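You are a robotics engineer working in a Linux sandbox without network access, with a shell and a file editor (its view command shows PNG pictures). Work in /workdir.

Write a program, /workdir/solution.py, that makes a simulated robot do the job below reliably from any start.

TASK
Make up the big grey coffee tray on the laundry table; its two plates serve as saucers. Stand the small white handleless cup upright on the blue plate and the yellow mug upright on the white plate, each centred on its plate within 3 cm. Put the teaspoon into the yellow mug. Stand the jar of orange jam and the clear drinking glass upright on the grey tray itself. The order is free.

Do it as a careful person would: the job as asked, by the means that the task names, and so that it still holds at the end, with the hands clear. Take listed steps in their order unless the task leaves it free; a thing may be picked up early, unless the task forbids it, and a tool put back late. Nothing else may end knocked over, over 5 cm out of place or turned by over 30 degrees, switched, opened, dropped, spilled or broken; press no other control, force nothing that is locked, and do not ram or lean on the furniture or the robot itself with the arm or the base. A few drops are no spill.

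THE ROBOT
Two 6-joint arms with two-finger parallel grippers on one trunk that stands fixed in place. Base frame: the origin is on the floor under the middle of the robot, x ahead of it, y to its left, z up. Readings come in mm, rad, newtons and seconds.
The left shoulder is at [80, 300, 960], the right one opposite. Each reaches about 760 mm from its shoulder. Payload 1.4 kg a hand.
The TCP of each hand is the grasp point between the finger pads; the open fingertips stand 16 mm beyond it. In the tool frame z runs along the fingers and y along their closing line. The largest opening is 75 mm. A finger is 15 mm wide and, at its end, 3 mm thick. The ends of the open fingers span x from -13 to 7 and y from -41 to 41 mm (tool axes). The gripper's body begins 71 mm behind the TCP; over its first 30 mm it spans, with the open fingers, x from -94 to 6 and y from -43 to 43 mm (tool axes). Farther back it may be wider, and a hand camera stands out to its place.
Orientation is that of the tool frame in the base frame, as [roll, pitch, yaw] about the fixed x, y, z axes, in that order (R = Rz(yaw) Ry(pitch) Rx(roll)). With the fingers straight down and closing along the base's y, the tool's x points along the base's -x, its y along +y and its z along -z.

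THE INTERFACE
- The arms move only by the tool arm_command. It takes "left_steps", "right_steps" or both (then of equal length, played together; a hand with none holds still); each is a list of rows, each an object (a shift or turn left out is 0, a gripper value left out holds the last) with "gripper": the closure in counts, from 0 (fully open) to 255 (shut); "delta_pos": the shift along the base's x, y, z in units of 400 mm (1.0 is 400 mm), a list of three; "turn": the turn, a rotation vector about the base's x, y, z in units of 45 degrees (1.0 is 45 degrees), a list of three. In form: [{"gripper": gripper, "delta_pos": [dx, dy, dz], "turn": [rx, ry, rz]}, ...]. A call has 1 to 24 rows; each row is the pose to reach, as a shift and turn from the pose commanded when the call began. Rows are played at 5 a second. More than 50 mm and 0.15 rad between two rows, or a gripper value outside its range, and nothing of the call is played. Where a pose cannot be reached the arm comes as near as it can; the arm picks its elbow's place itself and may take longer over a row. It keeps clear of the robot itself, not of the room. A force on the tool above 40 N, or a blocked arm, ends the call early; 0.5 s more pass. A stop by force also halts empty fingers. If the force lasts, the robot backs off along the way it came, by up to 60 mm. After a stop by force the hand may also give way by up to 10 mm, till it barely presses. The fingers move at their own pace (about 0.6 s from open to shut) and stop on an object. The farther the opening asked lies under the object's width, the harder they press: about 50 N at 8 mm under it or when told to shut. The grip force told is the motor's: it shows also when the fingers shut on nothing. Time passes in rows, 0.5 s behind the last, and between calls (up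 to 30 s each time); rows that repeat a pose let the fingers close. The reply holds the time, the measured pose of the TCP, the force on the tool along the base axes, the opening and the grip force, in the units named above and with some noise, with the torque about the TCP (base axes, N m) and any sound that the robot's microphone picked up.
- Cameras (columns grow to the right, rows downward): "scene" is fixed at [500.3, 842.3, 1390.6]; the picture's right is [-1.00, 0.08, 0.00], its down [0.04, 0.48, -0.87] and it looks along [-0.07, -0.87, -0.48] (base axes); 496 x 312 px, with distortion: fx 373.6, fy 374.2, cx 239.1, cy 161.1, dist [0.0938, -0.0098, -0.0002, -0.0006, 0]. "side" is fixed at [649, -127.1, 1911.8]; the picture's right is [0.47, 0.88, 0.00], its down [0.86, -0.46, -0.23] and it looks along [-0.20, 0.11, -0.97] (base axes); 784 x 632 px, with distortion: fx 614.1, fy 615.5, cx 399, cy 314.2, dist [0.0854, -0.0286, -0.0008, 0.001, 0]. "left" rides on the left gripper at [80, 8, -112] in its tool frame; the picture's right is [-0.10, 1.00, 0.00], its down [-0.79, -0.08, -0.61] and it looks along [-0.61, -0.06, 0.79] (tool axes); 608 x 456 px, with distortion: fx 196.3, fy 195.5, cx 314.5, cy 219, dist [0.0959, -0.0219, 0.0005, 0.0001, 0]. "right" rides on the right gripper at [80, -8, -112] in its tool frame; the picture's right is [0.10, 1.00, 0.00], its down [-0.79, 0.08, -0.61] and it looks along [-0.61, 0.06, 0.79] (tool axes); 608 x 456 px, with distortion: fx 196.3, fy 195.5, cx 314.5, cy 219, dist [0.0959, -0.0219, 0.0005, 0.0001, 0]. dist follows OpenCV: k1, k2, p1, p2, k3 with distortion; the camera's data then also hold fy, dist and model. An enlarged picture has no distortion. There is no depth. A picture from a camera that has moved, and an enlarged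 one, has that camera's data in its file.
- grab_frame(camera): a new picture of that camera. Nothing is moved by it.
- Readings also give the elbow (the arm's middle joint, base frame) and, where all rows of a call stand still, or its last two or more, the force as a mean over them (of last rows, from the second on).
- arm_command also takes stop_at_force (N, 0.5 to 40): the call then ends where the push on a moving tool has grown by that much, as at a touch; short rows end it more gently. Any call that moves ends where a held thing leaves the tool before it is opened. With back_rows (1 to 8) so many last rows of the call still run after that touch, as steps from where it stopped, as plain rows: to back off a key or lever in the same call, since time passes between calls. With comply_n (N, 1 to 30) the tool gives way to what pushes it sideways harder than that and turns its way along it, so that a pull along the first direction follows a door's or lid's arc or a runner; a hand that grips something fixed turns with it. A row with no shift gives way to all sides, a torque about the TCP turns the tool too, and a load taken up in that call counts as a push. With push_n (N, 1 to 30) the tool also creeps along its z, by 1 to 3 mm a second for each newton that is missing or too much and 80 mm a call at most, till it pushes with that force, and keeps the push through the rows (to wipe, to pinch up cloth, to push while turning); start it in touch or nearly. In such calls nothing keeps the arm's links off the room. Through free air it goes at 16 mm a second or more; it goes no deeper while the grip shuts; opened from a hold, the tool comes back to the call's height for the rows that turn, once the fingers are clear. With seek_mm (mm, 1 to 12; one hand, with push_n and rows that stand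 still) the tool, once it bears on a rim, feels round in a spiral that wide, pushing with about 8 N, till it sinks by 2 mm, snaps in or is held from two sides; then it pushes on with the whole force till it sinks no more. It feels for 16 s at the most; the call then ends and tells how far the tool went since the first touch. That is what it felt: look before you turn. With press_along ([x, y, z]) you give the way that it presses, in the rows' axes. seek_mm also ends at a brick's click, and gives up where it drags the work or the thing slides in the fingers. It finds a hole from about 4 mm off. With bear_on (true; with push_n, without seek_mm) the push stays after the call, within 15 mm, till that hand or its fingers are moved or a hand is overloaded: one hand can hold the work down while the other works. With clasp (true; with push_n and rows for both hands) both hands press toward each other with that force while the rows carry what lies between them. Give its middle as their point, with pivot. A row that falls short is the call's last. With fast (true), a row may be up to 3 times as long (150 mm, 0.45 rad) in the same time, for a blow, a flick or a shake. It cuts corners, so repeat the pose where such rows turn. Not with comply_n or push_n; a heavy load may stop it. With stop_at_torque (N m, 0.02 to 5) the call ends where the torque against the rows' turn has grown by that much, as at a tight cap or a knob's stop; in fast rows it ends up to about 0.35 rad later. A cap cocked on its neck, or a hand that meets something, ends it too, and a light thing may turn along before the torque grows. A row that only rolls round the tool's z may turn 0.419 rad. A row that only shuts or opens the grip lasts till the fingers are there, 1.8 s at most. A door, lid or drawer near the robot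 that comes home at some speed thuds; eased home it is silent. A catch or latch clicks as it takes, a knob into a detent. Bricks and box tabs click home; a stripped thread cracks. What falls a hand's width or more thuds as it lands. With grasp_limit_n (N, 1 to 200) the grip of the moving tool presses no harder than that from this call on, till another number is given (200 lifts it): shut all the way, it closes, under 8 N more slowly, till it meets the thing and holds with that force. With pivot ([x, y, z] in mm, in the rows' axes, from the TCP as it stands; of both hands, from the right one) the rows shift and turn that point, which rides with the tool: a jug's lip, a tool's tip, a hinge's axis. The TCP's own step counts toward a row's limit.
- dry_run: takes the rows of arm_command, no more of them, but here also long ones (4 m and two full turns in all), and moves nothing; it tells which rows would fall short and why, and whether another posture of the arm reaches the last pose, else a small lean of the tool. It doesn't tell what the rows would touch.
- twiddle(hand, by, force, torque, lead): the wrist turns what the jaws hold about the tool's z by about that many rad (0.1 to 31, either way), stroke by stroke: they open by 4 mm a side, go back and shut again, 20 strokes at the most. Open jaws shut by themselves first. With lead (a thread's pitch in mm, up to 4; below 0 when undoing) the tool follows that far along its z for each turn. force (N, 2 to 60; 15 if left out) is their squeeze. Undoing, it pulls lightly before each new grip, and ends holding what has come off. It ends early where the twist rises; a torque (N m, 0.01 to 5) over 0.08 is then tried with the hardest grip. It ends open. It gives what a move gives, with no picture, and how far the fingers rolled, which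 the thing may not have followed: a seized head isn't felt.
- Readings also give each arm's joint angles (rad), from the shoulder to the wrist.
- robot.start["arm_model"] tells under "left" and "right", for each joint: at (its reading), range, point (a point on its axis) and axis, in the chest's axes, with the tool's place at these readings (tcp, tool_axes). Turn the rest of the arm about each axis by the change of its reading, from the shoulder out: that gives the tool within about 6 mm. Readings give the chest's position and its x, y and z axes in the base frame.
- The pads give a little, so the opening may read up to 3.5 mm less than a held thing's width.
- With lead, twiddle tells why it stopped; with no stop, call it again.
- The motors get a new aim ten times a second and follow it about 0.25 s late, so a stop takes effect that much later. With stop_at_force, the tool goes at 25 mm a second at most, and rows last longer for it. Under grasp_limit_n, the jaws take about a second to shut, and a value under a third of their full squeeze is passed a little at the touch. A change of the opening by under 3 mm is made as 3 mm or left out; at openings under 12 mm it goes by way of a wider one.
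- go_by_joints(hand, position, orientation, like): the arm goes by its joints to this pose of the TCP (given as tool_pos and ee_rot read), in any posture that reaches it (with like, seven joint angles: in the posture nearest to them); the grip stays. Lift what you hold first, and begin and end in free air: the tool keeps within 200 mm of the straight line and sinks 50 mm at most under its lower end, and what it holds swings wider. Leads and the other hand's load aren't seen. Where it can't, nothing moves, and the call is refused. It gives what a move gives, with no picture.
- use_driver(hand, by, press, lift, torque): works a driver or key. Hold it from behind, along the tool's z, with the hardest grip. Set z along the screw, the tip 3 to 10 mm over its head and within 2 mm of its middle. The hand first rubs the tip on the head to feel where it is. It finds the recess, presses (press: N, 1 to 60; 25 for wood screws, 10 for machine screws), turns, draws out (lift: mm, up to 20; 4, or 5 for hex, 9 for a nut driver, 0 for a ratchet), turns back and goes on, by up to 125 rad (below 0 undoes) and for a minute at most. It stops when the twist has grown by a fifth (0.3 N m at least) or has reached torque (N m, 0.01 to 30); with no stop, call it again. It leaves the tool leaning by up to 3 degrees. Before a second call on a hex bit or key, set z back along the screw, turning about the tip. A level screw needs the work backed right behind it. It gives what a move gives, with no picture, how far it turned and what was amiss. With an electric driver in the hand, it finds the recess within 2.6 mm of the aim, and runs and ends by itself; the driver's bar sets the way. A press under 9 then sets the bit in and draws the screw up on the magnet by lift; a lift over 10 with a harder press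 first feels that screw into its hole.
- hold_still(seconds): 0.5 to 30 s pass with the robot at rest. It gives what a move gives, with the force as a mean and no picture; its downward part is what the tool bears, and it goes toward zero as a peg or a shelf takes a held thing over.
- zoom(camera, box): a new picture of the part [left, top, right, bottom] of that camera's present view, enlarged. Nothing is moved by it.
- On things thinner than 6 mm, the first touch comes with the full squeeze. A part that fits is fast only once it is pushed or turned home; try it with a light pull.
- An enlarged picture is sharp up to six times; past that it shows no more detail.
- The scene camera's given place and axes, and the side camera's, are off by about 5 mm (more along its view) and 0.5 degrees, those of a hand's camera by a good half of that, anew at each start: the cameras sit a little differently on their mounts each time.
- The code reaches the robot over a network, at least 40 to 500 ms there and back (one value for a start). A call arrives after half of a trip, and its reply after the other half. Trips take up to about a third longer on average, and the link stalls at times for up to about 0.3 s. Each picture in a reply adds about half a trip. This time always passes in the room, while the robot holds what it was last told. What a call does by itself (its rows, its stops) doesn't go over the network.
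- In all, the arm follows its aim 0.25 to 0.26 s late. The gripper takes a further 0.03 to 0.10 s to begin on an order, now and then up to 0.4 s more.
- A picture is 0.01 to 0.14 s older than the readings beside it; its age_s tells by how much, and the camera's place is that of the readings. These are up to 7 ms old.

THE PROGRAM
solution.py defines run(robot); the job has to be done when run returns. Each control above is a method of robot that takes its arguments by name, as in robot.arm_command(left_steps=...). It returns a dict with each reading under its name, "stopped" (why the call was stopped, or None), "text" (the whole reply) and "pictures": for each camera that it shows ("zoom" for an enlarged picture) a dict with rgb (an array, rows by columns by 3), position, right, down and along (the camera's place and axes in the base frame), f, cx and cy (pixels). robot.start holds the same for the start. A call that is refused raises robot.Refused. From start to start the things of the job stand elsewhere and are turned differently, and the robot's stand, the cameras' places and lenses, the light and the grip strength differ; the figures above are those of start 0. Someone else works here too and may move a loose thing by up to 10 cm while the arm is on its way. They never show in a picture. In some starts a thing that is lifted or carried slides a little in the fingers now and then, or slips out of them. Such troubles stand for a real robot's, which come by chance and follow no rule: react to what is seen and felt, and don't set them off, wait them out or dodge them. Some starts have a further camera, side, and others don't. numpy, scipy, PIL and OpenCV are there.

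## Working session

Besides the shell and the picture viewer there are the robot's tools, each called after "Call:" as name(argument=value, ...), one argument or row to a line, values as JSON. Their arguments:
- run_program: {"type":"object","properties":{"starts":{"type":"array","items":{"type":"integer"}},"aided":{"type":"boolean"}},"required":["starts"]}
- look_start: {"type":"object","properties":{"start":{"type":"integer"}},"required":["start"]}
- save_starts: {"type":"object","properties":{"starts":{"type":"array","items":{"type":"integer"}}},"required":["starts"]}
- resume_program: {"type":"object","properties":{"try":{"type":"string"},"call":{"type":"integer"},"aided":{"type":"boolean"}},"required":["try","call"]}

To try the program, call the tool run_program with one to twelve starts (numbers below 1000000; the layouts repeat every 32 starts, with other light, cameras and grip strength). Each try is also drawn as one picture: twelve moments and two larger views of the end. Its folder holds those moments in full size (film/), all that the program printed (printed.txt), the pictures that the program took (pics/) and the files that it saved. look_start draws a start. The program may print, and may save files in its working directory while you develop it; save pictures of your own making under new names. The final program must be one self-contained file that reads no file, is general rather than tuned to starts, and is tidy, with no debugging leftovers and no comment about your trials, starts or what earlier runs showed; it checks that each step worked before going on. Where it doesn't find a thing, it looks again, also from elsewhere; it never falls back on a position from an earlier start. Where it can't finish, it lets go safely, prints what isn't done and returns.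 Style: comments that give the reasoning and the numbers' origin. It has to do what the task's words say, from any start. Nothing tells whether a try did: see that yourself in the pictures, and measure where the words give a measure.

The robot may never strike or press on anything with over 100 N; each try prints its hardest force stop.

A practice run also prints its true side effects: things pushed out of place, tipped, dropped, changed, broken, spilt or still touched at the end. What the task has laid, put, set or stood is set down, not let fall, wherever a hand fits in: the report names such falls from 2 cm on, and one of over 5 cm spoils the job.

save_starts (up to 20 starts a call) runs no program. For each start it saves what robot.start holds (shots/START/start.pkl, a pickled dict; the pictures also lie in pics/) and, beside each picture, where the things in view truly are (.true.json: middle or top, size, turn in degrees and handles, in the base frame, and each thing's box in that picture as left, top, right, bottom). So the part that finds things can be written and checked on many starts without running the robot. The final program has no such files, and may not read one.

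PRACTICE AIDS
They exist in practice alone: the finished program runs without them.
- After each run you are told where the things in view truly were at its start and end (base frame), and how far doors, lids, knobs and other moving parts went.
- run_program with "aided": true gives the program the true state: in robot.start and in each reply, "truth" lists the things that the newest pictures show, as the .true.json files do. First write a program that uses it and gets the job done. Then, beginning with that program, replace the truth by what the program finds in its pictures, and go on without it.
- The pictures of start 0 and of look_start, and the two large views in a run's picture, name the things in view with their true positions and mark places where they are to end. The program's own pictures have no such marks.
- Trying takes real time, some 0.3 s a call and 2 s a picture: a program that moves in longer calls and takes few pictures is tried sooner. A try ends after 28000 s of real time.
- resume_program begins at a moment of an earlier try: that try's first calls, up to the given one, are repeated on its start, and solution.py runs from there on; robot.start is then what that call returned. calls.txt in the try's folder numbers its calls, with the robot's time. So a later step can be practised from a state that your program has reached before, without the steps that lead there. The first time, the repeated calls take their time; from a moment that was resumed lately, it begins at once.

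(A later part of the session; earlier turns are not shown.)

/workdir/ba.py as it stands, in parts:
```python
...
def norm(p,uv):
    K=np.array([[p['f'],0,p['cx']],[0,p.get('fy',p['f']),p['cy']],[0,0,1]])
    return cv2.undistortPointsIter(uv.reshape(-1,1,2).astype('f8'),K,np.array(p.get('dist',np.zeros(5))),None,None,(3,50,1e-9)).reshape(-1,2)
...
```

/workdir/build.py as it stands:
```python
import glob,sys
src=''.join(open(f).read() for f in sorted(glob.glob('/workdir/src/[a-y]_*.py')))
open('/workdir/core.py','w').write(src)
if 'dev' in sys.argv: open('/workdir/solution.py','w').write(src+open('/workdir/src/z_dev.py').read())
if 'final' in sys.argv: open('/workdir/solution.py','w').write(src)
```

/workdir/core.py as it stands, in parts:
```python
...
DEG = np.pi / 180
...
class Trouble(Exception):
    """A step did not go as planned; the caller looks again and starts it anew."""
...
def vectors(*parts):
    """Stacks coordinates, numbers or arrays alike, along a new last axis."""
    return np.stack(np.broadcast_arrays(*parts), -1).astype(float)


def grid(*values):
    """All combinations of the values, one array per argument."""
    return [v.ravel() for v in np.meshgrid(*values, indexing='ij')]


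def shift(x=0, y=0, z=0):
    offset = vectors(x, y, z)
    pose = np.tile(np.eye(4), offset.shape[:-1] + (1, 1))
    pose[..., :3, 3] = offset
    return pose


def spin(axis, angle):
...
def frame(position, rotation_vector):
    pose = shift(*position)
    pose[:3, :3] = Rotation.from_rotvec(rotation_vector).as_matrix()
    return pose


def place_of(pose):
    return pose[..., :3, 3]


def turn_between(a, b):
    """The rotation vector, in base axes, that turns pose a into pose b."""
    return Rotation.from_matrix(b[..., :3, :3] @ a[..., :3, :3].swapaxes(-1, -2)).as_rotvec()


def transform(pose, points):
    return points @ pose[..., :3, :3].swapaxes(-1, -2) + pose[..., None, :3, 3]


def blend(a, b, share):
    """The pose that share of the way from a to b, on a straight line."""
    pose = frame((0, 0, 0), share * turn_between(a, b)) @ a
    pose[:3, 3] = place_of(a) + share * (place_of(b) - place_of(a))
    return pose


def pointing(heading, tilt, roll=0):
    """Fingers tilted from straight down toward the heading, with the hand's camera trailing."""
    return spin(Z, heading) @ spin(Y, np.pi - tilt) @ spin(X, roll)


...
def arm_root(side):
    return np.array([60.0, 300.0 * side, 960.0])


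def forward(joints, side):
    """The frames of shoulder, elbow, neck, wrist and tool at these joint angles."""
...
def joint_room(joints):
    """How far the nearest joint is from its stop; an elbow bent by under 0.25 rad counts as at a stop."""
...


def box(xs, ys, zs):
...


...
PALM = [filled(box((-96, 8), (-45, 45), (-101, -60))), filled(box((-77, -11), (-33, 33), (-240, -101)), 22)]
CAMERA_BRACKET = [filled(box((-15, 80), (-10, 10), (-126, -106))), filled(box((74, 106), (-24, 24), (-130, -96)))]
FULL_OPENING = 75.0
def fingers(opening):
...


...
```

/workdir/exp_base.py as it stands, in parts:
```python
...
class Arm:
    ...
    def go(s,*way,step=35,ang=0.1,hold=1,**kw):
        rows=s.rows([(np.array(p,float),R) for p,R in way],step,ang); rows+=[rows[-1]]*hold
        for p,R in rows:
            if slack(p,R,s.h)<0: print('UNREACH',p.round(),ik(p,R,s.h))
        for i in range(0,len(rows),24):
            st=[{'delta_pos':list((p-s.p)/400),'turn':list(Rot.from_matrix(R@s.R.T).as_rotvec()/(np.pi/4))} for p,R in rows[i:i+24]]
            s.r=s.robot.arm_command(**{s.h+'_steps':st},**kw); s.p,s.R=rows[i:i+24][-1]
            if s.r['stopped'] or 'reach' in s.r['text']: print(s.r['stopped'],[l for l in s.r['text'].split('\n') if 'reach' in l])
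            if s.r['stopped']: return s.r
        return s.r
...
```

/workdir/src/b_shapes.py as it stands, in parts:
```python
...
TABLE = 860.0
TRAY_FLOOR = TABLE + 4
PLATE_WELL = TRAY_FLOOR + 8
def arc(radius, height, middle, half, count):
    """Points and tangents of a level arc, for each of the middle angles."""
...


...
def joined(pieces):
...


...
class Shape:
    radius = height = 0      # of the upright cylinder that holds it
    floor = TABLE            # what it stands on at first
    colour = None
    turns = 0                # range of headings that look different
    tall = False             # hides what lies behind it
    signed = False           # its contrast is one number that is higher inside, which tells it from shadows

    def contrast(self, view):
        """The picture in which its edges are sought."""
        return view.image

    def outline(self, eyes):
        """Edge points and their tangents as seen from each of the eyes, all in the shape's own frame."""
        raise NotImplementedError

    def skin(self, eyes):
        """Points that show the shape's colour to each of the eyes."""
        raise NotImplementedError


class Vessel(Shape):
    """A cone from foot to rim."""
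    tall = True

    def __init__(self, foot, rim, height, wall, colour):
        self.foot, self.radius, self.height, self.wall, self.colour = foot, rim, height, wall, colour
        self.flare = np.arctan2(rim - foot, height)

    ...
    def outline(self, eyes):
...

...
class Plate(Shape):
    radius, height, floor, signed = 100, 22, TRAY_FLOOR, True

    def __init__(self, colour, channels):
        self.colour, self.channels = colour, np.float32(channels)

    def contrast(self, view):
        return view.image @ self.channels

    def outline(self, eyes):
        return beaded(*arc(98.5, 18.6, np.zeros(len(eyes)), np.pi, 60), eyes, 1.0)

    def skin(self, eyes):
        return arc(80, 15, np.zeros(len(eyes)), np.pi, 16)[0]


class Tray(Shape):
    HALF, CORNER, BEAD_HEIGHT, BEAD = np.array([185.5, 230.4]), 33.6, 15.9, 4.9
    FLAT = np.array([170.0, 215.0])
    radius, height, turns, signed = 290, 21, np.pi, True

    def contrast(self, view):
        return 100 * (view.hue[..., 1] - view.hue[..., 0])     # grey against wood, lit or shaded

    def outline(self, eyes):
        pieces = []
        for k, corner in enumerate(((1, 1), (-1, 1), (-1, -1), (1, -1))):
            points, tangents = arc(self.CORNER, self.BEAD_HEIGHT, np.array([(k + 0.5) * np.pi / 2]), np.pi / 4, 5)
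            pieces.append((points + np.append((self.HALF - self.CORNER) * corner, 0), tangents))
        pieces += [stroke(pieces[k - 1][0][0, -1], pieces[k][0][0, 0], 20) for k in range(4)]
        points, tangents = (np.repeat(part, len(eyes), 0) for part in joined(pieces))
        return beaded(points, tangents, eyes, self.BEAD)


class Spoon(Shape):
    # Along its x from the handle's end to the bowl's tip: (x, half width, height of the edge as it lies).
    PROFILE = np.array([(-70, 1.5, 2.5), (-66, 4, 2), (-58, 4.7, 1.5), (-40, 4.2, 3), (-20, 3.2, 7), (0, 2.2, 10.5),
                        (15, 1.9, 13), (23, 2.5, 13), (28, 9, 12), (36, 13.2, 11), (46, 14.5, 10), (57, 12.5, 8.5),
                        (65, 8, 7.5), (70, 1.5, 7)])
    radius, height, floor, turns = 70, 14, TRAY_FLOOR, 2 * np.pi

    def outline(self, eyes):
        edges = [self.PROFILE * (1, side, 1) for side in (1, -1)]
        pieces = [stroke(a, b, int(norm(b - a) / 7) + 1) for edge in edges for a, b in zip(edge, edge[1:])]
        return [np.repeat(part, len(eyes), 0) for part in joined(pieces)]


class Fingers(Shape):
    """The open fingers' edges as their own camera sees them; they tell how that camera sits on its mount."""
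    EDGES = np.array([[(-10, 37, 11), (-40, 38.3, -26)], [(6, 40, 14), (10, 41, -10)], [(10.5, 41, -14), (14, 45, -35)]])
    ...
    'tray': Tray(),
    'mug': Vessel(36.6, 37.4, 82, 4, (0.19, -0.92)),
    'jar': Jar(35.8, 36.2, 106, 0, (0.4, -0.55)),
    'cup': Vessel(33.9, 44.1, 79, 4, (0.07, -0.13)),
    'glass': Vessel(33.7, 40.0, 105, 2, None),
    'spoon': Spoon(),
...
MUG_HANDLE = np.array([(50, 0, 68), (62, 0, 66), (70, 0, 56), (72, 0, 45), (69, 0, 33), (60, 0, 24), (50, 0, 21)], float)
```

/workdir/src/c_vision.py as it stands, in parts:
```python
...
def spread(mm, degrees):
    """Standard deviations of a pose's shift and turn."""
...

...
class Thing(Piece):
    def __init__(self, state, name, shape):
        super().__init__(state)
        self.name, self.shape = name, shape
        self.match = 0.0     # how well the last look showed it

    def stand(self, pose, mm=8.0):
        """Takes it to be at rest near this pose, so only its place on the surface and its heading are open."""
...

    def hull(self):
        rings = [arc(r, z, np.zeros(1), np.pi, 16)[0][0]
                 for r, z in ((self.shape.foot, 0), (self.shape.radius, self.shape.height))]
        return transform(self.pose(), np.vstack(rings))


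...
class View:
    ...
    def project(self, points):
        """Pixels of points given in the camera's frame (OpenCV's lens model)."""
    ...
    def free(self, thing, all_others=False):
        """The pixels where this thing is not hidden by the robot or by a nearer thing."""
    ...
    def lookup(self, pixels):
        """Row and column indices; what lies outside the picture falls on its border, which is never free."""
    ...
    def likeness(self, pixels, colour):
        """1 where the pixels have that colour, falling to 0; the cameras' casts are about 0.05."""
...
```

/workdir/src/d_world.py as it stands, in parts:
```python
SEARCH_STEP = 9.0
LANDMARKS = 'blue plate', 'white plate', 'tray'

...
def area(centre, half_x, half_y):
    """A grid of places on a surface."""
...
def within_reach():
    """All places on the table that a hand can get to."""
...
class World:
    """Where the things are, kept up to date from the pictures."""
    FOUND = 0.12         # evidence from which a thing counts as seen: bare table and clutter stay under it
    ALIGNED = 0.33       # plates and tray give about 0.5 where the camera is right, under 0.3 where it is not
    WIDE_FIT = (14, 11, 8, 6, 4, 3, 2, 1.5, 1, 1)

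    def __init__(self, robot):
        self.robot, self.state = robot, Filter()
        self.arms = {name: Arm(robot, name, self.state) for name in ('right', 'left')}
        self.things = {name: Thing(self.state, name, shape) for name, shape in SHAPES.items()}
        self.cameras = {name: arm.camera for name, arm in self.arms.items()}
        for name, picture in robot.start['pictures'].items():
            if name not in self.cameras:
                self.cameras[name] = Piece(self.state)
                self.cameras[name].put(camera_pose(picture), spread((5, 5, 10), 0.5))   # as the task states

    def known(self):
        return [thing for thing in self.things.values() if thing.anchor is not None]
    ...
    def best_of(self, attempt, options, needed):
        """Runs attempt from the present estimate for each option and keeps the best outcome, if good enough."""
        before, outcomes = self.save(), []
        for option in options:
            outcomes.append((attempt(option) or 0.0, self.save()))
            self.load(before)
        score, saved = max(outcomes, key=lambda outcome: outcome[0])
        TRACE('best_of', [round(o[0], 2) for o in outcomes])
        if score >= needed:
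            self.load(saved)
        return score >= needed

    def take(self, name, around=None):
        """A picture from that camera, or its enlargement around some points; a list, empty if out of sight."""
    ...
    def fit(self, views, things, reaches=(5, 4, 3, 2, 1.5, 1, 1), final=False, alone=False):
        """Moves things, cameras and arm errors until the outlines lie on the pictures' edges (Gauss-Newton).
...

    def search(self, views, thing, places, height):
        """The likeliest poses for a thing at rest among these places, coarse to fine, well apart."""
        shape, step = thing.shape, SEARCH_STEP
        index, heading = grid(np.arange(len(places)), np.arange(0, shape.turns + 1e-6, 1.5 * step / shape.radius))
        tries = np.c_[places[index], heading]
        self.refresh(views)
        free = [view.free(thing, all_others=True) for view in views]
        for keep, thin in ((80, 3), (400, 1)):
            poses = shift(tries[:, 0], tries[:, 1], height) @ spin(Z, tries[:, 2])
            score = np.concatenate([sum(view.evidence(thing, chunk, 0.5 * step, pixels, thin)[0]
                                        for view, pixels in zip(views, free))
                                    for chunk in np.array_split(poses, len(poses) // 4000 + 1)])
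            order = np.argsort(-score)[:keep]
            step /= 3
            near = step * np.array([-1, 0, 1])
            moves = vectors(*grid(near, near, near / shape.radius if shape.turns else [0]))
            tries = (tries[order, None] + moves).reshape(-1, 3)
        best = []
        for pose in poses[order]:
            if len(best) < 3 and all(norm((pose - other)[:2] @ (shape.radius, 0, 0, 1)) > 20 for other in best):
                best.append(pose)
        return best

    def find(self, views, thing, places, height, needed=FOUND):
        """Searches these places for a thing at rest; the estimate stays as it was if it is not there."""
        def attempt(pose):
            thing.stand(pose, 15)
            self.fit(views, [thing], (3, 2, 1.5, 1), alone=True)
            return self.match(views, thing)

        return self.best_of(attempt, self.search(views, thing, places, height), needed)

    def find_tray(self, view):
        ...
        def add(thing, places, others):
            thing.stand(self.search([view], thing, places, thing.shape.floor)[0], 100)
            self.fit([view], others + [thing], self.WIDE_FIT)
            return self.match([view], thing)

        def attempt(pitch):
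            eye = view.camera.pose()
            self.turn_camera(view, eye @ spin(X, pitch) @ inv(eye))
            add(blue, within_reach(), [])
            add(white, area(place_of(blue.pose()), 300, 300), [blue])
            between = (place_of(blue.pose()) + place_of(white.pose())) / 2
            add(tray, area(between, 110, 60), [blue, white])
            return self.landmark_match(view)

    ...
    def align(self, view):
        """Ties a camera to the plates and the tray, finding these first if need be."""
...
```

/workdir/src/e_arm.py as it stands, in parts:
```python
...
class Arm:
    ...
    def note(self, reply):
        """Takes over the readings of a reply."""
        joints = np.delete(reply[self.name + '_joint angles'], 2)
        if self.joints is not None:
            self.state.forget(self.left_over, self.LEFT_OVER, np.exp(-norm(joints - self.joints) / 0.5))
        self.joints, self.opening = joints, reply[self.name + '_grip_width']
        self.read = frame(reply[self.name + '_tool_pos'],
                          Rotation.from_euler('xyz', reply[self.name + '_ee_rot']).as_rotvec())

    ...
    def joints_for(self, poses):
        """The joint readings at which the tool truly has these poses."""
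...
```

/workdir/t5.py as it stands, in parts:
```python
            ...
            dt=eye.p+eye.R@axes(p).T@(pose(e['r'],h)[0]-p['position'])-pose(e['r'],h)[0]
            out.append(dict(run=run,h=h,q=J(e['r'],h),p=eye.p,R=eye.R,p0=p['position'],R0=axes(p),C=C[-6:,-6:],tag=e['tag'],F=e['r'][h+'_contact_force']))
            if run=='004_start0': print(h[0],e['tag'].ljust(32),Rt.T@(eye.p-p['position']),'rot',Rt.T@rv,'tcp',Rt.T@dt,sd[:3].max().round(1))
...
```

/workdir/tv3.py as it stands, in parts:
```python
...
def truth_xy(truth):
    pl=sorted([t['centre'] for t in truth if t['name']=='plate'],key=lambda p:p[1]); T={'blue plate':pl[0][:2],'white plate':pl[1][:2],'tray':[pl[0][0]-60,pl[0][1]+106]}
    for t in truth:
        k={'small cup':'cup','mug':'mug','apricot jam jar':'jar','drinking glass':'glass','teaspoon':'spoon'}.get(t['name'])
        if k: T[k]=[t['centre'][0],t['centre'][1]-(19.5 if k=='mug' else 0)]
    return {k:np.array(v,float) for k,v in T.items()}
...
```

View /workdir/v/a.png

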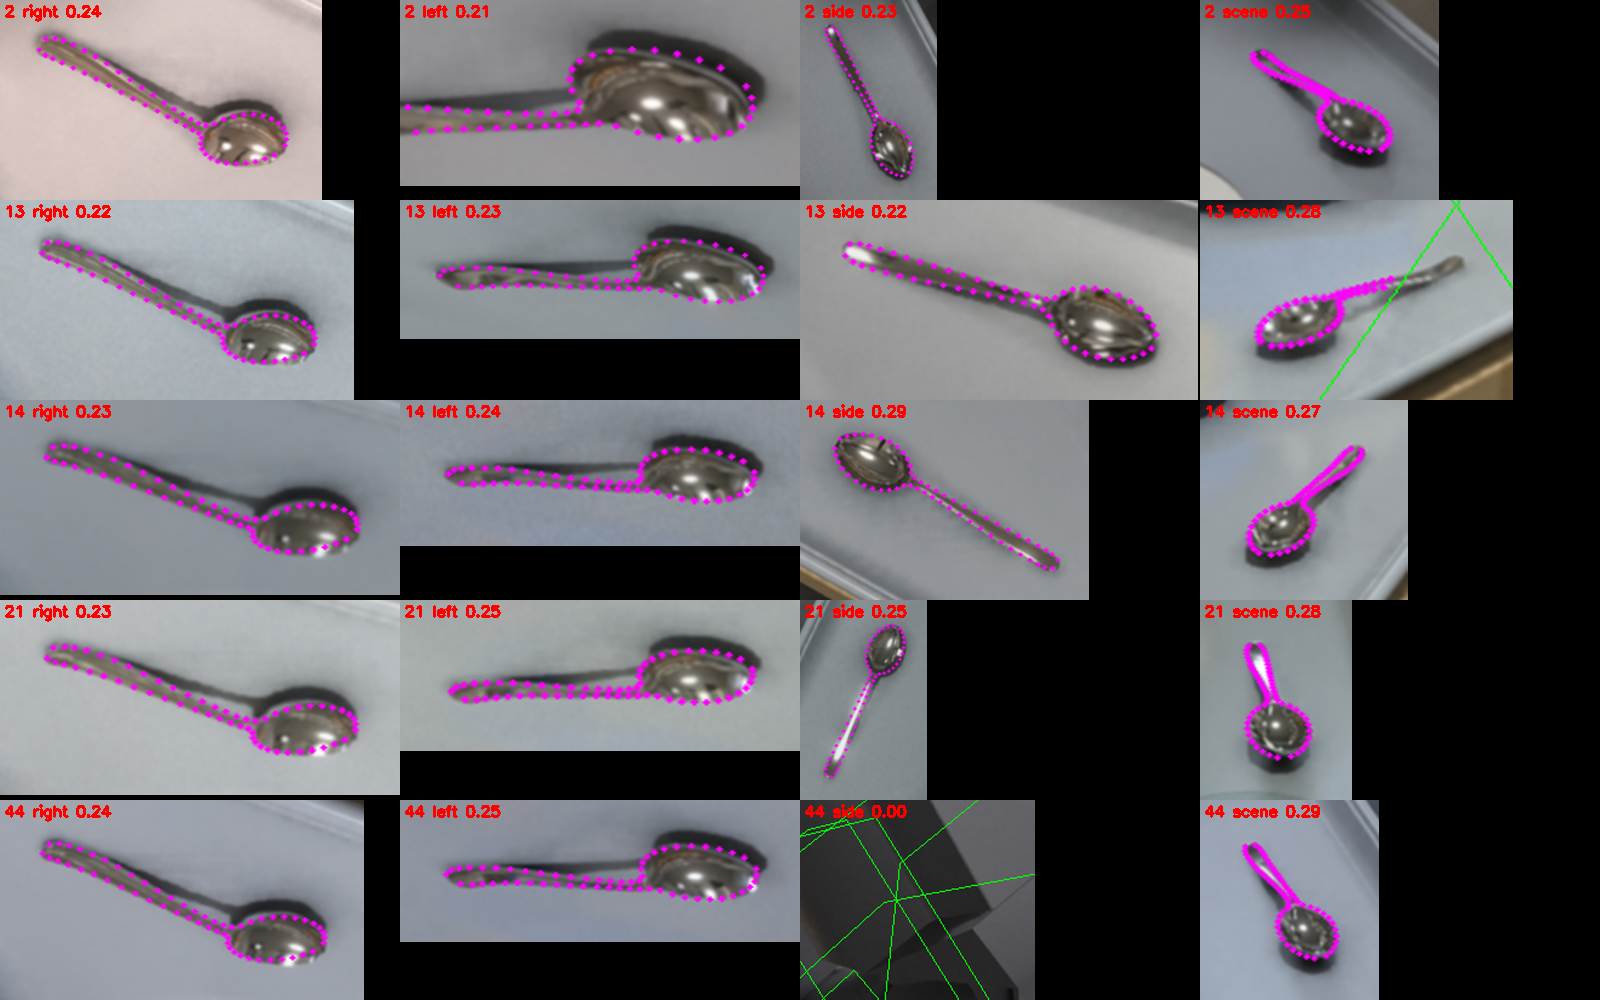

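```bash
cd /workdir; python3 - <<'E'
p='src/b_shapes.py'; s=open(p).read()
s=s.replace("""    floor = TABLE            # what it stands on at first
""","""    foot = 0                 # radius of what it stands on
    usual = 0                # the evidence that it gives where it truly is; wrong places give under half of it
""")
s=s.replace("def __init__(self, foot, rim, height, wall, colour):\n        self.foot, self.radius, self.height, self.wall, self.colour = foot, rim, height, wall, colour\n",
"def __init__(self, foot, rim, height, wall, colour, usual):\n        self.foot, self.radius, self.height, self.wall = foot, rim, height, wall\n        self.colour, self.usual = colour, usual\n")
s=s.replace("radius, height, floor, signed = 100, 22, TRAY_FLOOR, True","radius, height, foot, usual, signed = 100, 22, 60, 0.55, True\n    WELL_RADIUS = 57")
s=s.replace("radius, height, turns, signed = 290, 21, np.pi, True","radius, height, turns, usual, signed = 290, 21, np.pi, 0.35, True")
s=s.replace("radius, height, floor, turns = 70, 14, TRAY_FLOOR, 2 * np.pi","radius, height, foot, turns, usual = 70, 14, 16, 2 * np.pi, 0.26")
s=s.replace("(0.19, -0.92))","(0.19, -0.92), 0.37)").replace("(0.4, -0.55))","(0.4, -0.55), 0.29)").replace("(0.07, -0.13))","(0.07, -0.13), 0.43)").replace("2, None)","2, None, 0.23)")
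open(p,'w').write(s)

p='src/c_vision.py'; s=open(p).read()
s=s.replace("""        self.match = 0.0     # how well the last look showed it
""","""        self.lost = False    # its place is the last one known, and it was seen not to be there any more
""")
s=s.replace('''    def hull(self):
        rings = [arc(r, z, np.zeros(1), np.pi, 16)[0][0]
                 for r, z in ((self.shape.foot, 0), (self.shape.radius, self.shape.height))]
        return transform(self.pose(), np.vstack(rings))
''','''    def place(self):
        return place_of(self.pose())

    def hull(self):
        return transform(self.pose(), self.shape.surface())
''')
open(p,'w').write(s)
p='src/b_shapes.py'; s=open(p).read()
s=s.replace('''        """Points that show the shape's colour to each of the eyes."""
        raise NotImplementedError
''','''        """Points that show the shape's colour to each of the eyes."""
        raise NotImplementedError

    def surface(self):
        """Points that enclose the shape."""
        return np.vstack([arc(self.foot + (self.radius - self.foot) * share, self.height * share, np.zeros(1), np.pi, 20)[0][0]
                          for share in (0, 0.5, 1)])
''')
s=s.replace('''        return [np.repeat(part, len(eyes), 0) for part in joined(pieces)]
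''','''        return [np.repeat(part, len(eyes), 0) for part in joined(pieces)]

    def surface(self):
        return np.vstack([self.outline(np.zeros((1, 3)))[0][0], [(46, 0, 0)]])
''')
open(p,'w').write(s)

p='src/d_world.py'; s=open(p).read()
s=s.replace("    FOUND = 0.12         # evidence from which a thing counts as seen: bare table and clutter stay under it\n","    SEEN = 0.6           # share of a thing's usual evidence from which it counts as seen\n")
s=s.replace("def search(self, views, thing, places, height):","def search(self, views, thing, places):").replace("shift(tries[:, 0], tries[:, 1], height) @ spin(Z, tries[:, 2])","shift(*tries[:, :3].T) @ spin(Z, tries[:, 3])")
s=s.replace("grid(near, near, near / shape.radius if shape.turns else [0])","grid(near, near, [0], near / shape.radius if shape.turns else [0])").replace("(tries[order, None] + moves).reshape(-1, 3)","(tries[order, None] + moves).reshape(-1, 4)")
s=s.replace("def find(self, views, thing, places, height, needed=FOUND):","def find(self, views, thing, places, better_than=0):").replace("self.search(views, thing, places, height), needed)","self.search(views, thing, self.resting(thing, places)),\n                            max(self.SEEN * thing.shape.usual, better_than))")
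s=s.replace("self.search([view], thing, places, thing.shape.floor)[0]","self.search([view], thing, self.resting(thing, places))[0]")
s=s.replace("place_of(blue.pose())","blue.place()").replace("place_of(white.pose())","white.place()").replace("TRACE('best_of', [round(o[0], 2) for o in outcomes])","TRACE('best_of', ['%.2f' % o[0] for o in outcomes])")
s=s.replace('''    def search(self''','''    def resting(self, thing, places):
        """Those of the places where the thing can rest level, each with the height of the surface there."""
        if thing.name in LANDMARKS:
            return vectors(*places.T, TABLE if thing.name == 'tray' else TRAY_FLOOR)
        foot = thing.shape.foot - SEARCH_STEP / 2
        on_tray = np.abs(transform(inv(self.things['tray'].pose()), vectors(*places.T, 0))[:, :2])
        to_plate = np.min([norm(places - self.things[name].place()[:2], axis=1) for name in LANDMARKS[:2]], 0)
        height = np.select([to_plate < Plate.WELL_RADIUS - min(foot, 20),
                            (on_tray < Tray.FLAT - foot).all(1) & (to_plate > Plate.radius + foot),
                            (on_tray > Tray.HALF + foot).any(1)], [PLATE_WELL, TRAY_FLOOR, TABLE], np.nan)
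        return vectors(*places.T, height)[~np.isnan(height)]

    def search(self''')
s+='''
    def find_handle(self, views):
        """The heading of the mug's handle: the one that puts most of its loop on yellow beside the mug."""
        mug, headings = self.things['mug'], np.arange(0, 360, 5) * DEG
        score = np.zeros(len(headings))
        for view in views:
            pixels = view.project(transform(inv(view.eye) @ mug.pose() @ spin(Z, headings), MUG_HANDLE))
            beside = view.free(self.things['tray'])[view.lookup(pixels)]
            score += ((view.likeness(pixels, mug.shape.colour) - 0.5) * beside).sum(1)
        score = sum(np.roll(score, k) for k in (-1, 0, 1))
        self.handle = spin(Z, headings[score.argmax()])

    def other_views(self, names, around):
        return [view for name in names for view in self.take(name) + self.take(name, around)]

    def look(self, arm, *wanted):
        """Updates all that this hand's camera sees, the wanted things from an enlargement as well.

        A thing that is not where it was is sought round about, with the other cameras too. Gives the views.
        """
        views = self.take(arm.name)
        for thing in wanted:
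            if thing.name not in LANDMARKS:
                views += self.take(arm.name, thing.hull())
        for thing in self.known():
            self.state.cov[thing.slot[:2], thing.slot[:2]] += 0.5**2     # keeps the filter open to corrections
        self.fit(views, [thing for thing in self.known() if not thing.lost])
        seen, helpers = [], False
        for thing in self.known():
            match = self.match(views, thing)
            there = match is not None and match > self.SEEN * thing.shape.usual
            if thing.arm is None and (thing in wanted or not there and match is not None and not thing.lost):
                places = area(thing.place(), 120, 120)      # things may be moved by up to 10 cm
                there |= self.find(views, thing, places, (match or 0) + 0.03)
                if not there:
                    if not helpers:
                        reach = vectors(*places.T, TABLE + 50)
                        views += self.other_views([name for name in self.aligned if name != arm.name], reach)
                        helpers = True
                        self.fit(views, [thing for thing in self.known() if not thing.lost])
                    there = self.find(views, thing, places)
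                thing.lost = not there
            elif thing.arm is arm:
                thing.lost = not there
            if there:
                seen.append(thing)
        self.fit(views, seen, (2, 1.5, 1, 1), final=True)
        TRACE('look', self, views, arm)
        return views

    def survey(self):
        """From where the hands are now: ties the cameras together and seeks what is not known yet."""
        views = []
        for name in self.cameras:
            whole = self.take(name)
            if self.align(whole[0]):
                self.aligned.add(name)
                views += whole
        if not views:
            return
        tray = self.things['tray'].place()
        for name in [name for name in self.cameras if name in self.aligned]:
            for side in (1, 0, -1):       # the table left of the tray, the tray, and the table right of it
                if not (side and name in self.arms and self.arms[name].side != side):
                    views += self.take(name, tray + box((-170, 110), np.array([-180, 180]) + 400 * side, (0, 100)))
        for thing in self.things.values():
            if thing.name not in LANDMARKS and thing.arm is None:
                thing.lost = not self.find(views, thing, within_reach())
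        self.fit(views, [thing for thing in self.known() if not thing.lost], final=True)
        if not self.things['mug'].lost:
            self.find_handle(views)
        TRACE('look', self, views, None)
'''
s=s.replace("   # as the task states\n","   # as the task states\n        self.aligned, self.handle = set(), np.eye(4)\n")
open(p,'w').write(s)
E
cat >> src/e_arm.py <<'E'

    def play(self, poses, **options):
        """Plays poses, given as they would read, as rows; gives the reason if the robot stopped short.

        Rows count from the pose last commanded. Reckoning them from the pose last read instead carries the
        joints' sag along, so the readings end near the poses asked for.
        """
        origin = self.read
        for first in range(0, len(poses), 24):
            batch = poses[first:first + 24]
            rows = [{'delta_pos': ((place_of(pose) - place_of(origin)) / 400).tolist(),
                     'turn': (turn_between(origin, pose) / (45 * DEG)).tolist()} for pose in batch]
            reply = self.robot.arm_command(**{self.name + '_steps': rows}, **options)
            self.note(reply)
            if reply['stopped']:
                return reply['stopped']
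            origin = batch[-1]

    def follow(self, joint_path, step, **options):
        """Passes through these joint readings with rows of at most step mm, easing in and out."""
        knots = np.concatenate([[self.read], forward(np.array(joint_path), self.side)[-1]])
        rows_needed = np.maximum(norm(np.diff(place_of(knots), axis=0), axis=1),
                                 300 * norm(turn_between(knots[:-1], knots[1:]), axis=1)) / step
        marks = np.r_[0, np.cumsum(rows_needed + 1e-6)]
        count = int(marks[-1] + 2.5)
        pace = np.minimum(1, np.minimum(np.arange(count), np.arange(count)[::-1]) * 0.5 + 0.35)
        along = np.interp(np.cumsum(pace) / pace.sum() * marks[-1], marks, np.arange(len(knots)))
        index = np.minimum(along.astype(int), len(knots) - 2)
        return self.play([blend(knots[i], knots[i + 1], at - i) for i, at in zip(index, along)], **options)

    def straight(self, goal, step=15, **options):
        """Moves the tool on a straight line to a true pose."""
        start = self.pose()
        return self.follow(self.joints_for(np.array([blend(start, goal, s) for s in (0.25, 0.5, 0.75, 1)])), step, **options)

    def settle(self, goal, within=1.5):
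        """Makes up for what the joints' friction has left of the way to a true pose."""
        for _ in range(3):
            pose = self.pose()
            if norm(place_of(goal) - place_of(pose)) < within and norm(turn_between(pose, goal)) < 1.2 * DEG:
                return
            stopped = self.play([forward(self.joints_for(goal), self.side)[-1]] * 2)
            if stopped:
                return stopped

    def grip(self, opening, **options):
        closure = int(round(255 * (1 - opening / FULL_OPENING)))
        self.note(self.robot.arm_command(**{self.name + '_steps': [{'gripper': closure}]}, **options))

    def hand(self, opening=None):
        """Points all over the hand, in the tool's frame."""
        return np.vstack(fingers(self.opening if opening is None else opening) + PALM + CAMERA_BRACKET)

    def lookout(self, heading=0, reach=200, height=1150, tilt=42):
        """A pose high over the table's edge from which the camera overlooks the table; heading is inward."""
        turn = -self.side * heading * DEG
        return shift(*arm_root(self.side)[:2], height) @ spin(Z, turn) @ shift(reach) @ pointing(0, tilt * DEG)
E
cat > src/f_plan.py <<'E'


# ----------------------------------------------------------------------------------------------- planning

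def clearance(world, poses, points, ignore=()):
    """For each tool pose: the least distance of these tool points from the table and the things at rest."""
    points = transform(poses, points).astype(np.float32)
    least = points[..., Z].min(-1) - TABLE
    obstacles = []
    for thing in world.known():
        if thing.arm is None and thing.name == 'mug':
            obstacles += [(place, 8, place[Z] + 6) for place in transform(thing.pose() @ world.handle, MUG_HANDLE[:4])]
        if thing.arm is None and thing not in ignore and thing.name != 'tray':
            if thing.name == 'spoon':
                obstacles += [(place, 12, place[Z]) for place in thing.hull()[::6]]
            else:
                obstacles.append((thing.place(), thing.shape.radius, thing.place()[Z] + thing.shape.height))
    for centre, radius, top in obstacles:
        out = np.hypot(points[..., X] - centre[X], points[..., Y] - centre[Y]) - radius
        up = points[..., Z] - top
        gap = np.where((out > 0) & (up > 0), np.hypot(out, up), np.maximum(out, up))
        least = np.minimum(least, gap.min(-1))
    tray = world.things['tray']
    if tray.anchor is not None:
        local = transform(inv(tray.pose()), points)
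        beyond = (np.abs(local[..., :2]) - Tray.FLAT).max(-1)       # the rim is 20 mm wide
        to_rim = np.hypot(np.maximum(np.abs(beyond - 10) - 10, 0), np.maximum(local[..., Z] - Tray.height, 0))
        least = np.minimum(least, to_rim.min(-1))
    return least


def route(world, arm, goal, margin=16):
    """Joint readings from here to a goal, with the shoulder raised as far as hand and load need to pass.

    Blending the joints keeps within their ranges, and raising the shoulder is always within reach.
    """
    points = np.vstack([arm.hand()] + [transform(thing.local(), thing.shape.surface())
                                       for thing in world.known() if thing.arm is arm])
    end = arm.joints_for(goal)
    share = np.linspace(0, 1, int(norm(end - arm.joints) / 0.05) + 2)
    path = arm.joints + share[:, None] * (end - arm.joints)
    raise_by, upward = np.zeros(len(path)), np.array([0, -1, 0, 0, 0, 0])
    tight = np.arange(len(path))
    while len(tight) and raise_by.max() < 0.8:
        gap = clearance(world, arm.pose(path[tight] + raise_by[tight, None] * upward), points)
        tight = tight[gap < margin]
        raise_by[tight] += 0.015
    # Rise early and sink late, since the arm cuts corners.
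    steps = np.abs(np.arange(len(path)) - np.arange(len(path))[:, None])
    raise_by = np.maximum(raise_by - 0.04 * np.maximum(steps - 1, 0), 0).max(1)
    return np.vstack([path + raise_by[:, None] * upward, end])


def merit(world, arm, poses, points, ignore=()):
    """How comfortably the arm can take each pose: 1 with room to spare, 0 or less where it cannot."""
    room = joint_room(arm.joints_for(poses)) / 0.25
    result = np.minimum(room, 1)
    able = result > 0
    result[able] = np.minimum(result[able], clearance(world, poses[able], points, ignore) / 20)
    return result


def raised(poses, height):
    return shift(z=height) @ poses
E
python3 build.py; cat > src/g_job.py <<'E'


# ------------------------------------------------------------------------------------------------ the job

PINCH = np.array([-4.0, 0.0, 4.0])      # middle of the part of a finger that lies on a rim, in the tool frame


class Job:
    def __init__(self, robot):
        self.world = World(robot)
        self.things, self.arms = self.world.things, self.world.arms

    def travel(self, arm, goal, step=40):
        stopped = arm.follow(route(self.world, arm, goal), step)
        if stopped:
            raise Trouble(stopped)

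    def begin(self):
        for arm in self.arms.values():
            # The hand may stand between things, so it first goes straight up; up there it has to tilt.
            start = arm.pose()
            heading = np.arctan2(*(place_of(start) - arm_root(arm.side))[1::-1])
            lifted = raised(start, 155)
            lifted[:3, :3] = (spin(Z, heading) @ spin(Y, -30 * DEG) @ spin(Z, -heading) @ start)[:3, :3]
            arm.straight(lifted, 35)
            self.travel(arm, arm.lookout(6 - 6 * arm.side))
        for arm in self.arms.values():
            views = self.world.take(arm.name, transform(arm.pose(), box((-40, 14), (-45, 45), (-35, 20))))
            self.world.fit(views, [arm.fingers], final=True)
        self.world.survey()

    def vessel_grips(self, thing):
        shape = thing.shape
        side, tilt, heading = grid((1, -1), np.arange(15, 50, 5) * DEG, np.arange(-90, 91, 7.5) * DEG)
        if isinstance(shape, Jar):
            radius, height, lean = 0, 102, 0
        else:
            height, lean = shape.height - 12, shape.flare
            radius = shape.radius - 12 * np.tan(lean) - shape.wall / 2
        return (spin(Z, heading) @ shift(0, -side * radius, height) @ spin(X, side * lean) @ spin(Y, np.pi - tilt)
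                @ shift(*-PINCH)), side, tilt, heading

    def choose_grip(self, arm, thing, spot):
        grips, side, tilt, heading = self.vessel_grips(thing)
        hand = arm.hand(75 if thing.name == 'jar' else 40)
        at = shift(*thing.place()) @ grips
        pick = np.minimum(merit(self.world, arm, at, hand, [thing]), merit(self.world, arm, raised(at, 45), hand, [thing]))
        to = shift(*spot) @ grips
        put = np.minimum(merit(self.world, arm, to, hand, [thing]), merit(self.world, arm, raised(to, 45), hand, [thing]))
        best_put = np.repeat(put.reshape(14, -1).max(1), len(put) // 14)
        radial = np.arctan2(*(thing.place() - arm_root(arm.side))[1::-1])
        score = np.minimum(pick, best_put) - 0.3 * np.abs(heading - radial) - 0.5 * np.abs(tilt - 25 * DEG)
        i = score.argmax()
        TRACE('grip', thing.name, side[i], round(tilt[i] / DEG), round(heading[i] / DEG), round(pick[i], 2), round(best_put[i], 2))
        return grips[i]

    def choose_put(self, arm, thing, spot):
        heading = np.arange(0, 360, 5) * DEG
        to = shift(*spot) @ spin(Z, heading) @ inv(thing.local())
        hand = arm.hand(30)
        put = np.minimum(merit(self.world, arm, to, hand), merit(self.world, arm, raised(to, 45), hand))
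        score = put - 0.15 * norm(arm.joints_for(to)[:, 4:] - (np.pi / 2, 0), axis=1)
        return to[score.argmax()]

    def move_vessel(self, arm, thing, spot):
        world, jar = self.world, thing.name == 'jar'
        arm.grip(75 if jar else 40)
        grip = self.choose_grip(arm, thing, spot())
        self.travel(arm, raised(shift(*thing.place()) @ grip, 45))
        world.look(arm, thing)
        at = shift(*thing.place()) @ grip
        arm.straight(raised(at, 30))
        arm.settle(raised(at, 30))
        TRACE('stop', arm.straight(at, 10))
        arm.settle(at)
        world.look(arm, thing)
        arm.grip(0)
        TRACE('width', arm.opening)
        world.look(arm, thing)
        thing.put(inv(arm.pose()) @ thing.pose(), spread(4, 4), arm)
        TRACE('stop', arm.straight(raised(arm.pose(), 30), 10))
        world.look(arm, thing)
        to = self.choose_put(arm, thing, spot())
        self.travel(arm, raised(to, 35), 25)
        world.state.cov[thing.slot, thing.slot] += spread(3, 3)**2
        world.look(arm, thing)
        to = self.choose_put(arm, thing, spot())
        arm.straight(raised(to, 12))
        arm.settle(raised(to, 12))
        for k in range(9):
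            arm.play([raised(arm.read, -2.5)])
            TRACE('down', k, thing.place()[Z] - spot()[Z])
        world.look(arm, thing)
        thing.stand(shift(*thing.place()[:2], spot()[Z]))
        arm.grip(75 if jar else 22)
        arm.straight(raised(arm.pose(), 50))
        world.look(arm, thing)

    def do(self):
        self.begin()
        left, right, things = self.arms['left'], self.arms['right'], self.things

        def on_plate(name):
            return lambda: np.r_[things[name].place()[:2], PLATE_WELL]

        def on_tray(x, y):
            return lambda: np.r_[things['tray'].place()[:2] + (x, y), TRAY_FLOOR]

        self.move_vessel(right, things['cup'], on_plate('blue plate'))
        self.travel(right, right.lookout(12))
        self.move_vessel(left, things['mug'], on_plate('white plate'))
        self.move_vessel(left, things['jar'], on_tray(-115, -120 if False else 100))
        self.move_vessel(left, things['glass'], on_tray(-110, 175))
        self.travel(left, left.lookout())


def run(robot):
    Job(robot).do()
E
cat > src/z_dev.py <<'E'


# ======================= development only =======================
import pickle as _pk, traceback as _tb, time as _tm
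_LOG, _CALLS, _TRUTH, _N = [], [], {}, [0]
_NAMES = {'small cup': 'cup', 'mug': 'mug', 'apricot jam jar': 'jar', 'drinking glass': 'glass', 'teaspoon': 'spoon'}


def _draw(w, v):
    im = v.image.clip(0, 255).astype(np.uint8).copy()
    for t in w.known():
        P = t.shape.outline(place_of(inv(t.pose()) @ v.eye)[None])[0][0]
        Q = transform(inv(v.eye) @ t.pose(), P); u = v.project(Q)[Q[:, 2] > 30]; f = v.free(t)[v.lookup(u)]
        for a in u[f > 0]:
            cv2.circle(im, (int(a[0] * 16), int(a[1] * 16)), 20, (255, 0, 0) if t.lost else (0, 255, 0) if t.arm else (255, 0, 255), -1, cv2.LINE_AA, 4)
    return im


def TRACE(tag, *a):
    if tag == 'look':
        w, views, arm = a; out = []
        for t in w.known():
            m = w.match(views, t); s = '%s %s%s' % (t.name.split()[0], '-' if m is None else '%.2f' % (m / t.shape.usual), '!LOST' if t.lost else '')
            if t.name in _TRUTH and m is not None:
                c = transform(t.pose(), np.array([[0, 0, t.shape.height / 2]]))[0]
                if t.name == 'mug': c = c + 19.5 * (t.pose() @ w.handle)[:3, 0]
                s += str((c - _TRUTH[t.name]['centre']).round().astype(int).tolist()).replace(' ', '')
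            if t.arm:
                s += ' HELD tilt %.1f(%s) dev %s' % (np.arccos(min(1, t.pose()[2, 2])) / DEG, _TRUTH.get(t.name, {}).get('tilt'), (w.state.mean[t.slot] / spread(1, 1)).round(1).tolist())
            out.append(s)
        for i, v in enumerate(views[:12 if arm is None else 4]):
            cv2.imwrite('ov%02d_%d.jpg' % (_N[0], i), _draw(w, v)[..., ::-1])
        _LOG.append('look#%d %s n=%d: %s' % (_N[0], arm and arm.name, len(views), '; '.join(out))); _N[0] += 1
    else:
        _LOG.append(tag + ' ' + ' '.join(str(np.round(x, 2)) if isinstance(x, (float, np.floating, np.ndarray)) else str(x) for x in a))


class _Rec:
    def __init__(s, r):
        s._r, s.start, s.Refused = r, r.start, r.Refused; _CALLS.append(('start', {}, dict(r.start)))

    def __getattr__(s, n):
        def f(**k):
            r = getattr(s._r, n)(**k); _CALLS.append((n, k, r))
            for t in r.get('truth') or []:
                if t['name'] in _NAMES and 'centre' in t: _TRUTH[_NAMES[t['name']]] = t
            if n == 'arm_command':
                h = 'left' if 'left_steps' in k else 'right'; st = k[h + '_steps']
                _LOG.append('  c%d t%.0f %s rows%d %s pos%s F%s w%.1f g%.0f %s %s' % (len(_CALLS) - 1, r['clock'], h[0], len(st), 'G%d' % st[-1]['gripper'] if 'gripper' in st[-1] else np.round(np.array(st[-1]['delta_pos']) * 400, 1).tolist(), r[h + '_tool_pos'], r[h + '_contact_force'], r[h + '_grip_width'], r[h + '_grasp_force'], r['stopped'] or '', ' | '.join(l for l in r['text'].split('\n') if 'reach' in l or 'sound' in l or 'heard' in l)))
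            return r
        return f


_run = run


def run(robot):
    t0 = _tm.process_time()
    try:
        _run(_Rec(robot))
    except Exception:
        _LOG.append(_tb.format_exc()); print(_tb.format_exc()[-400:])
    _LOG.append('cpu %.0f s, calls %d' % (_tm.process_time() - t0, len(_CALLS)))
    open('trace.txt', 'w').write('\n'.join(_LOG) + '\n')
    if not hasattr(robot, 'replay'): _pk.dump(_CALLS, open('calls.pkl', 'wb'))
E
python3 build.py dev; python3 -c "import solution"
```

```text
(no output)
```

Call:
run_program(
  starts=[1],
  aided=true,
)

```text
start 1: the program ran to its end; ended at 257 s after 199 calls; force stops 0; side effects: none; picture: runs/007_start1/film.png
truly, at the start (base frame, mm): small cup middle [598.0, -457.0, 899.0], turned 134.0 degrees; plate middle [630.0, -166.0, 875.0], turned 90.0 degrees; mug middle [584.0, 392.0, 901.0], turned 90.0 degrees; plate middle [630.0, 46.0, 875.0], turned 90.0 degrees; teaspoon middle [450.0, -60.0, 871.0], turned 90.0 degrees; apricot jam jar middle [410.0, 280.0, 911.0], turned -167.0 degrees; drip tray top [570.0, -60.0, 864.0], turned 90.0 degrees; drinking glass middle [616.0, 225.0, 913.0], turned 5.0 degrees; lid middle [410.0, 280.0, 959.0], turned -167.0 degrees; coin middle [700.0, -470.0, 861.0], turned 90.0 degrees; brass bangle middle [720.0, 495.0, 870.0], turned 90.0 degrees; thread drawer middle [623.0, 540.0, 668.0], slid to 0.0 (shut 0.0, open 368.0); denim patch middle [733.0, 352.0, 861.0], its own corners [[673.0, 438.0, 862.0], [662.0, 280.0, 862.0], [789.0, 268.0, 863.0], [800.0, 426.0, 861.0]], 100% lying open; notions tray middle [720.0, 520.0, 880.0], turned -90.0 degrees; peg drawer middle [623.0, -600.0, 668.0], slid to 0.0 (shut 0.0, open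 368.0); rolled sports sock pair middle [712.0, -347.0, 883.0]
truly, at the end (base frame, mm): small cup middle [635.0, -165.0, 908.0], turned 133.0 degrees; plate middle [630.0, -166.0, 875.0], turned 90.0 degrees; mug middle [642.0, 60.0, 910.0], turned 58.0 degrees; plate middle [630.0, 46.0, 875.0], turned 90.0 degrees; teaspoon middle [452.0, -69.0, 871.0], turned 90.0 degrees; apricot jam jar middle [456.0, 39.0, 915.0], turned 163.0 degrees; drip tray top [570.0, -60.0, 864.0], turned 90.0 degrees; drinking glass middle [469.0, 112.0, 917.0], turned -36.0 degrees; lid middle [456.0, 39.0, 963.0], turned 163.0 degrees
truly, parts that move: thread drawer slides from 0 (shut) to 368 (open) mm: 0 at the start, 0 to 0 on the way, 0 at the end; peg drawer slides from 0 (shut) to 368 (open) mm: 0 at the start, 0 to 0 on the way, 0 at the end; ultrasonic start button slides from 0 (shut) to 4 (open) mm: -0 at the start, -0 to -0 on the way, -0 at the end; bobbin winder slider slides from 0 (shut) to 30 (open) mm: 0 at the start, 0 to 0 on the way, 0 at the end; button press lever turns from -55 (shut) to 0 (open) degrees: -55 at the start, -55 to -55 on the way, -55 at the end; ultrasonic cleaner lid turns from 0 (shut) to 100 (open) degrees: -0 at the start, -0 to -0 on the way, -0 at the end
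```

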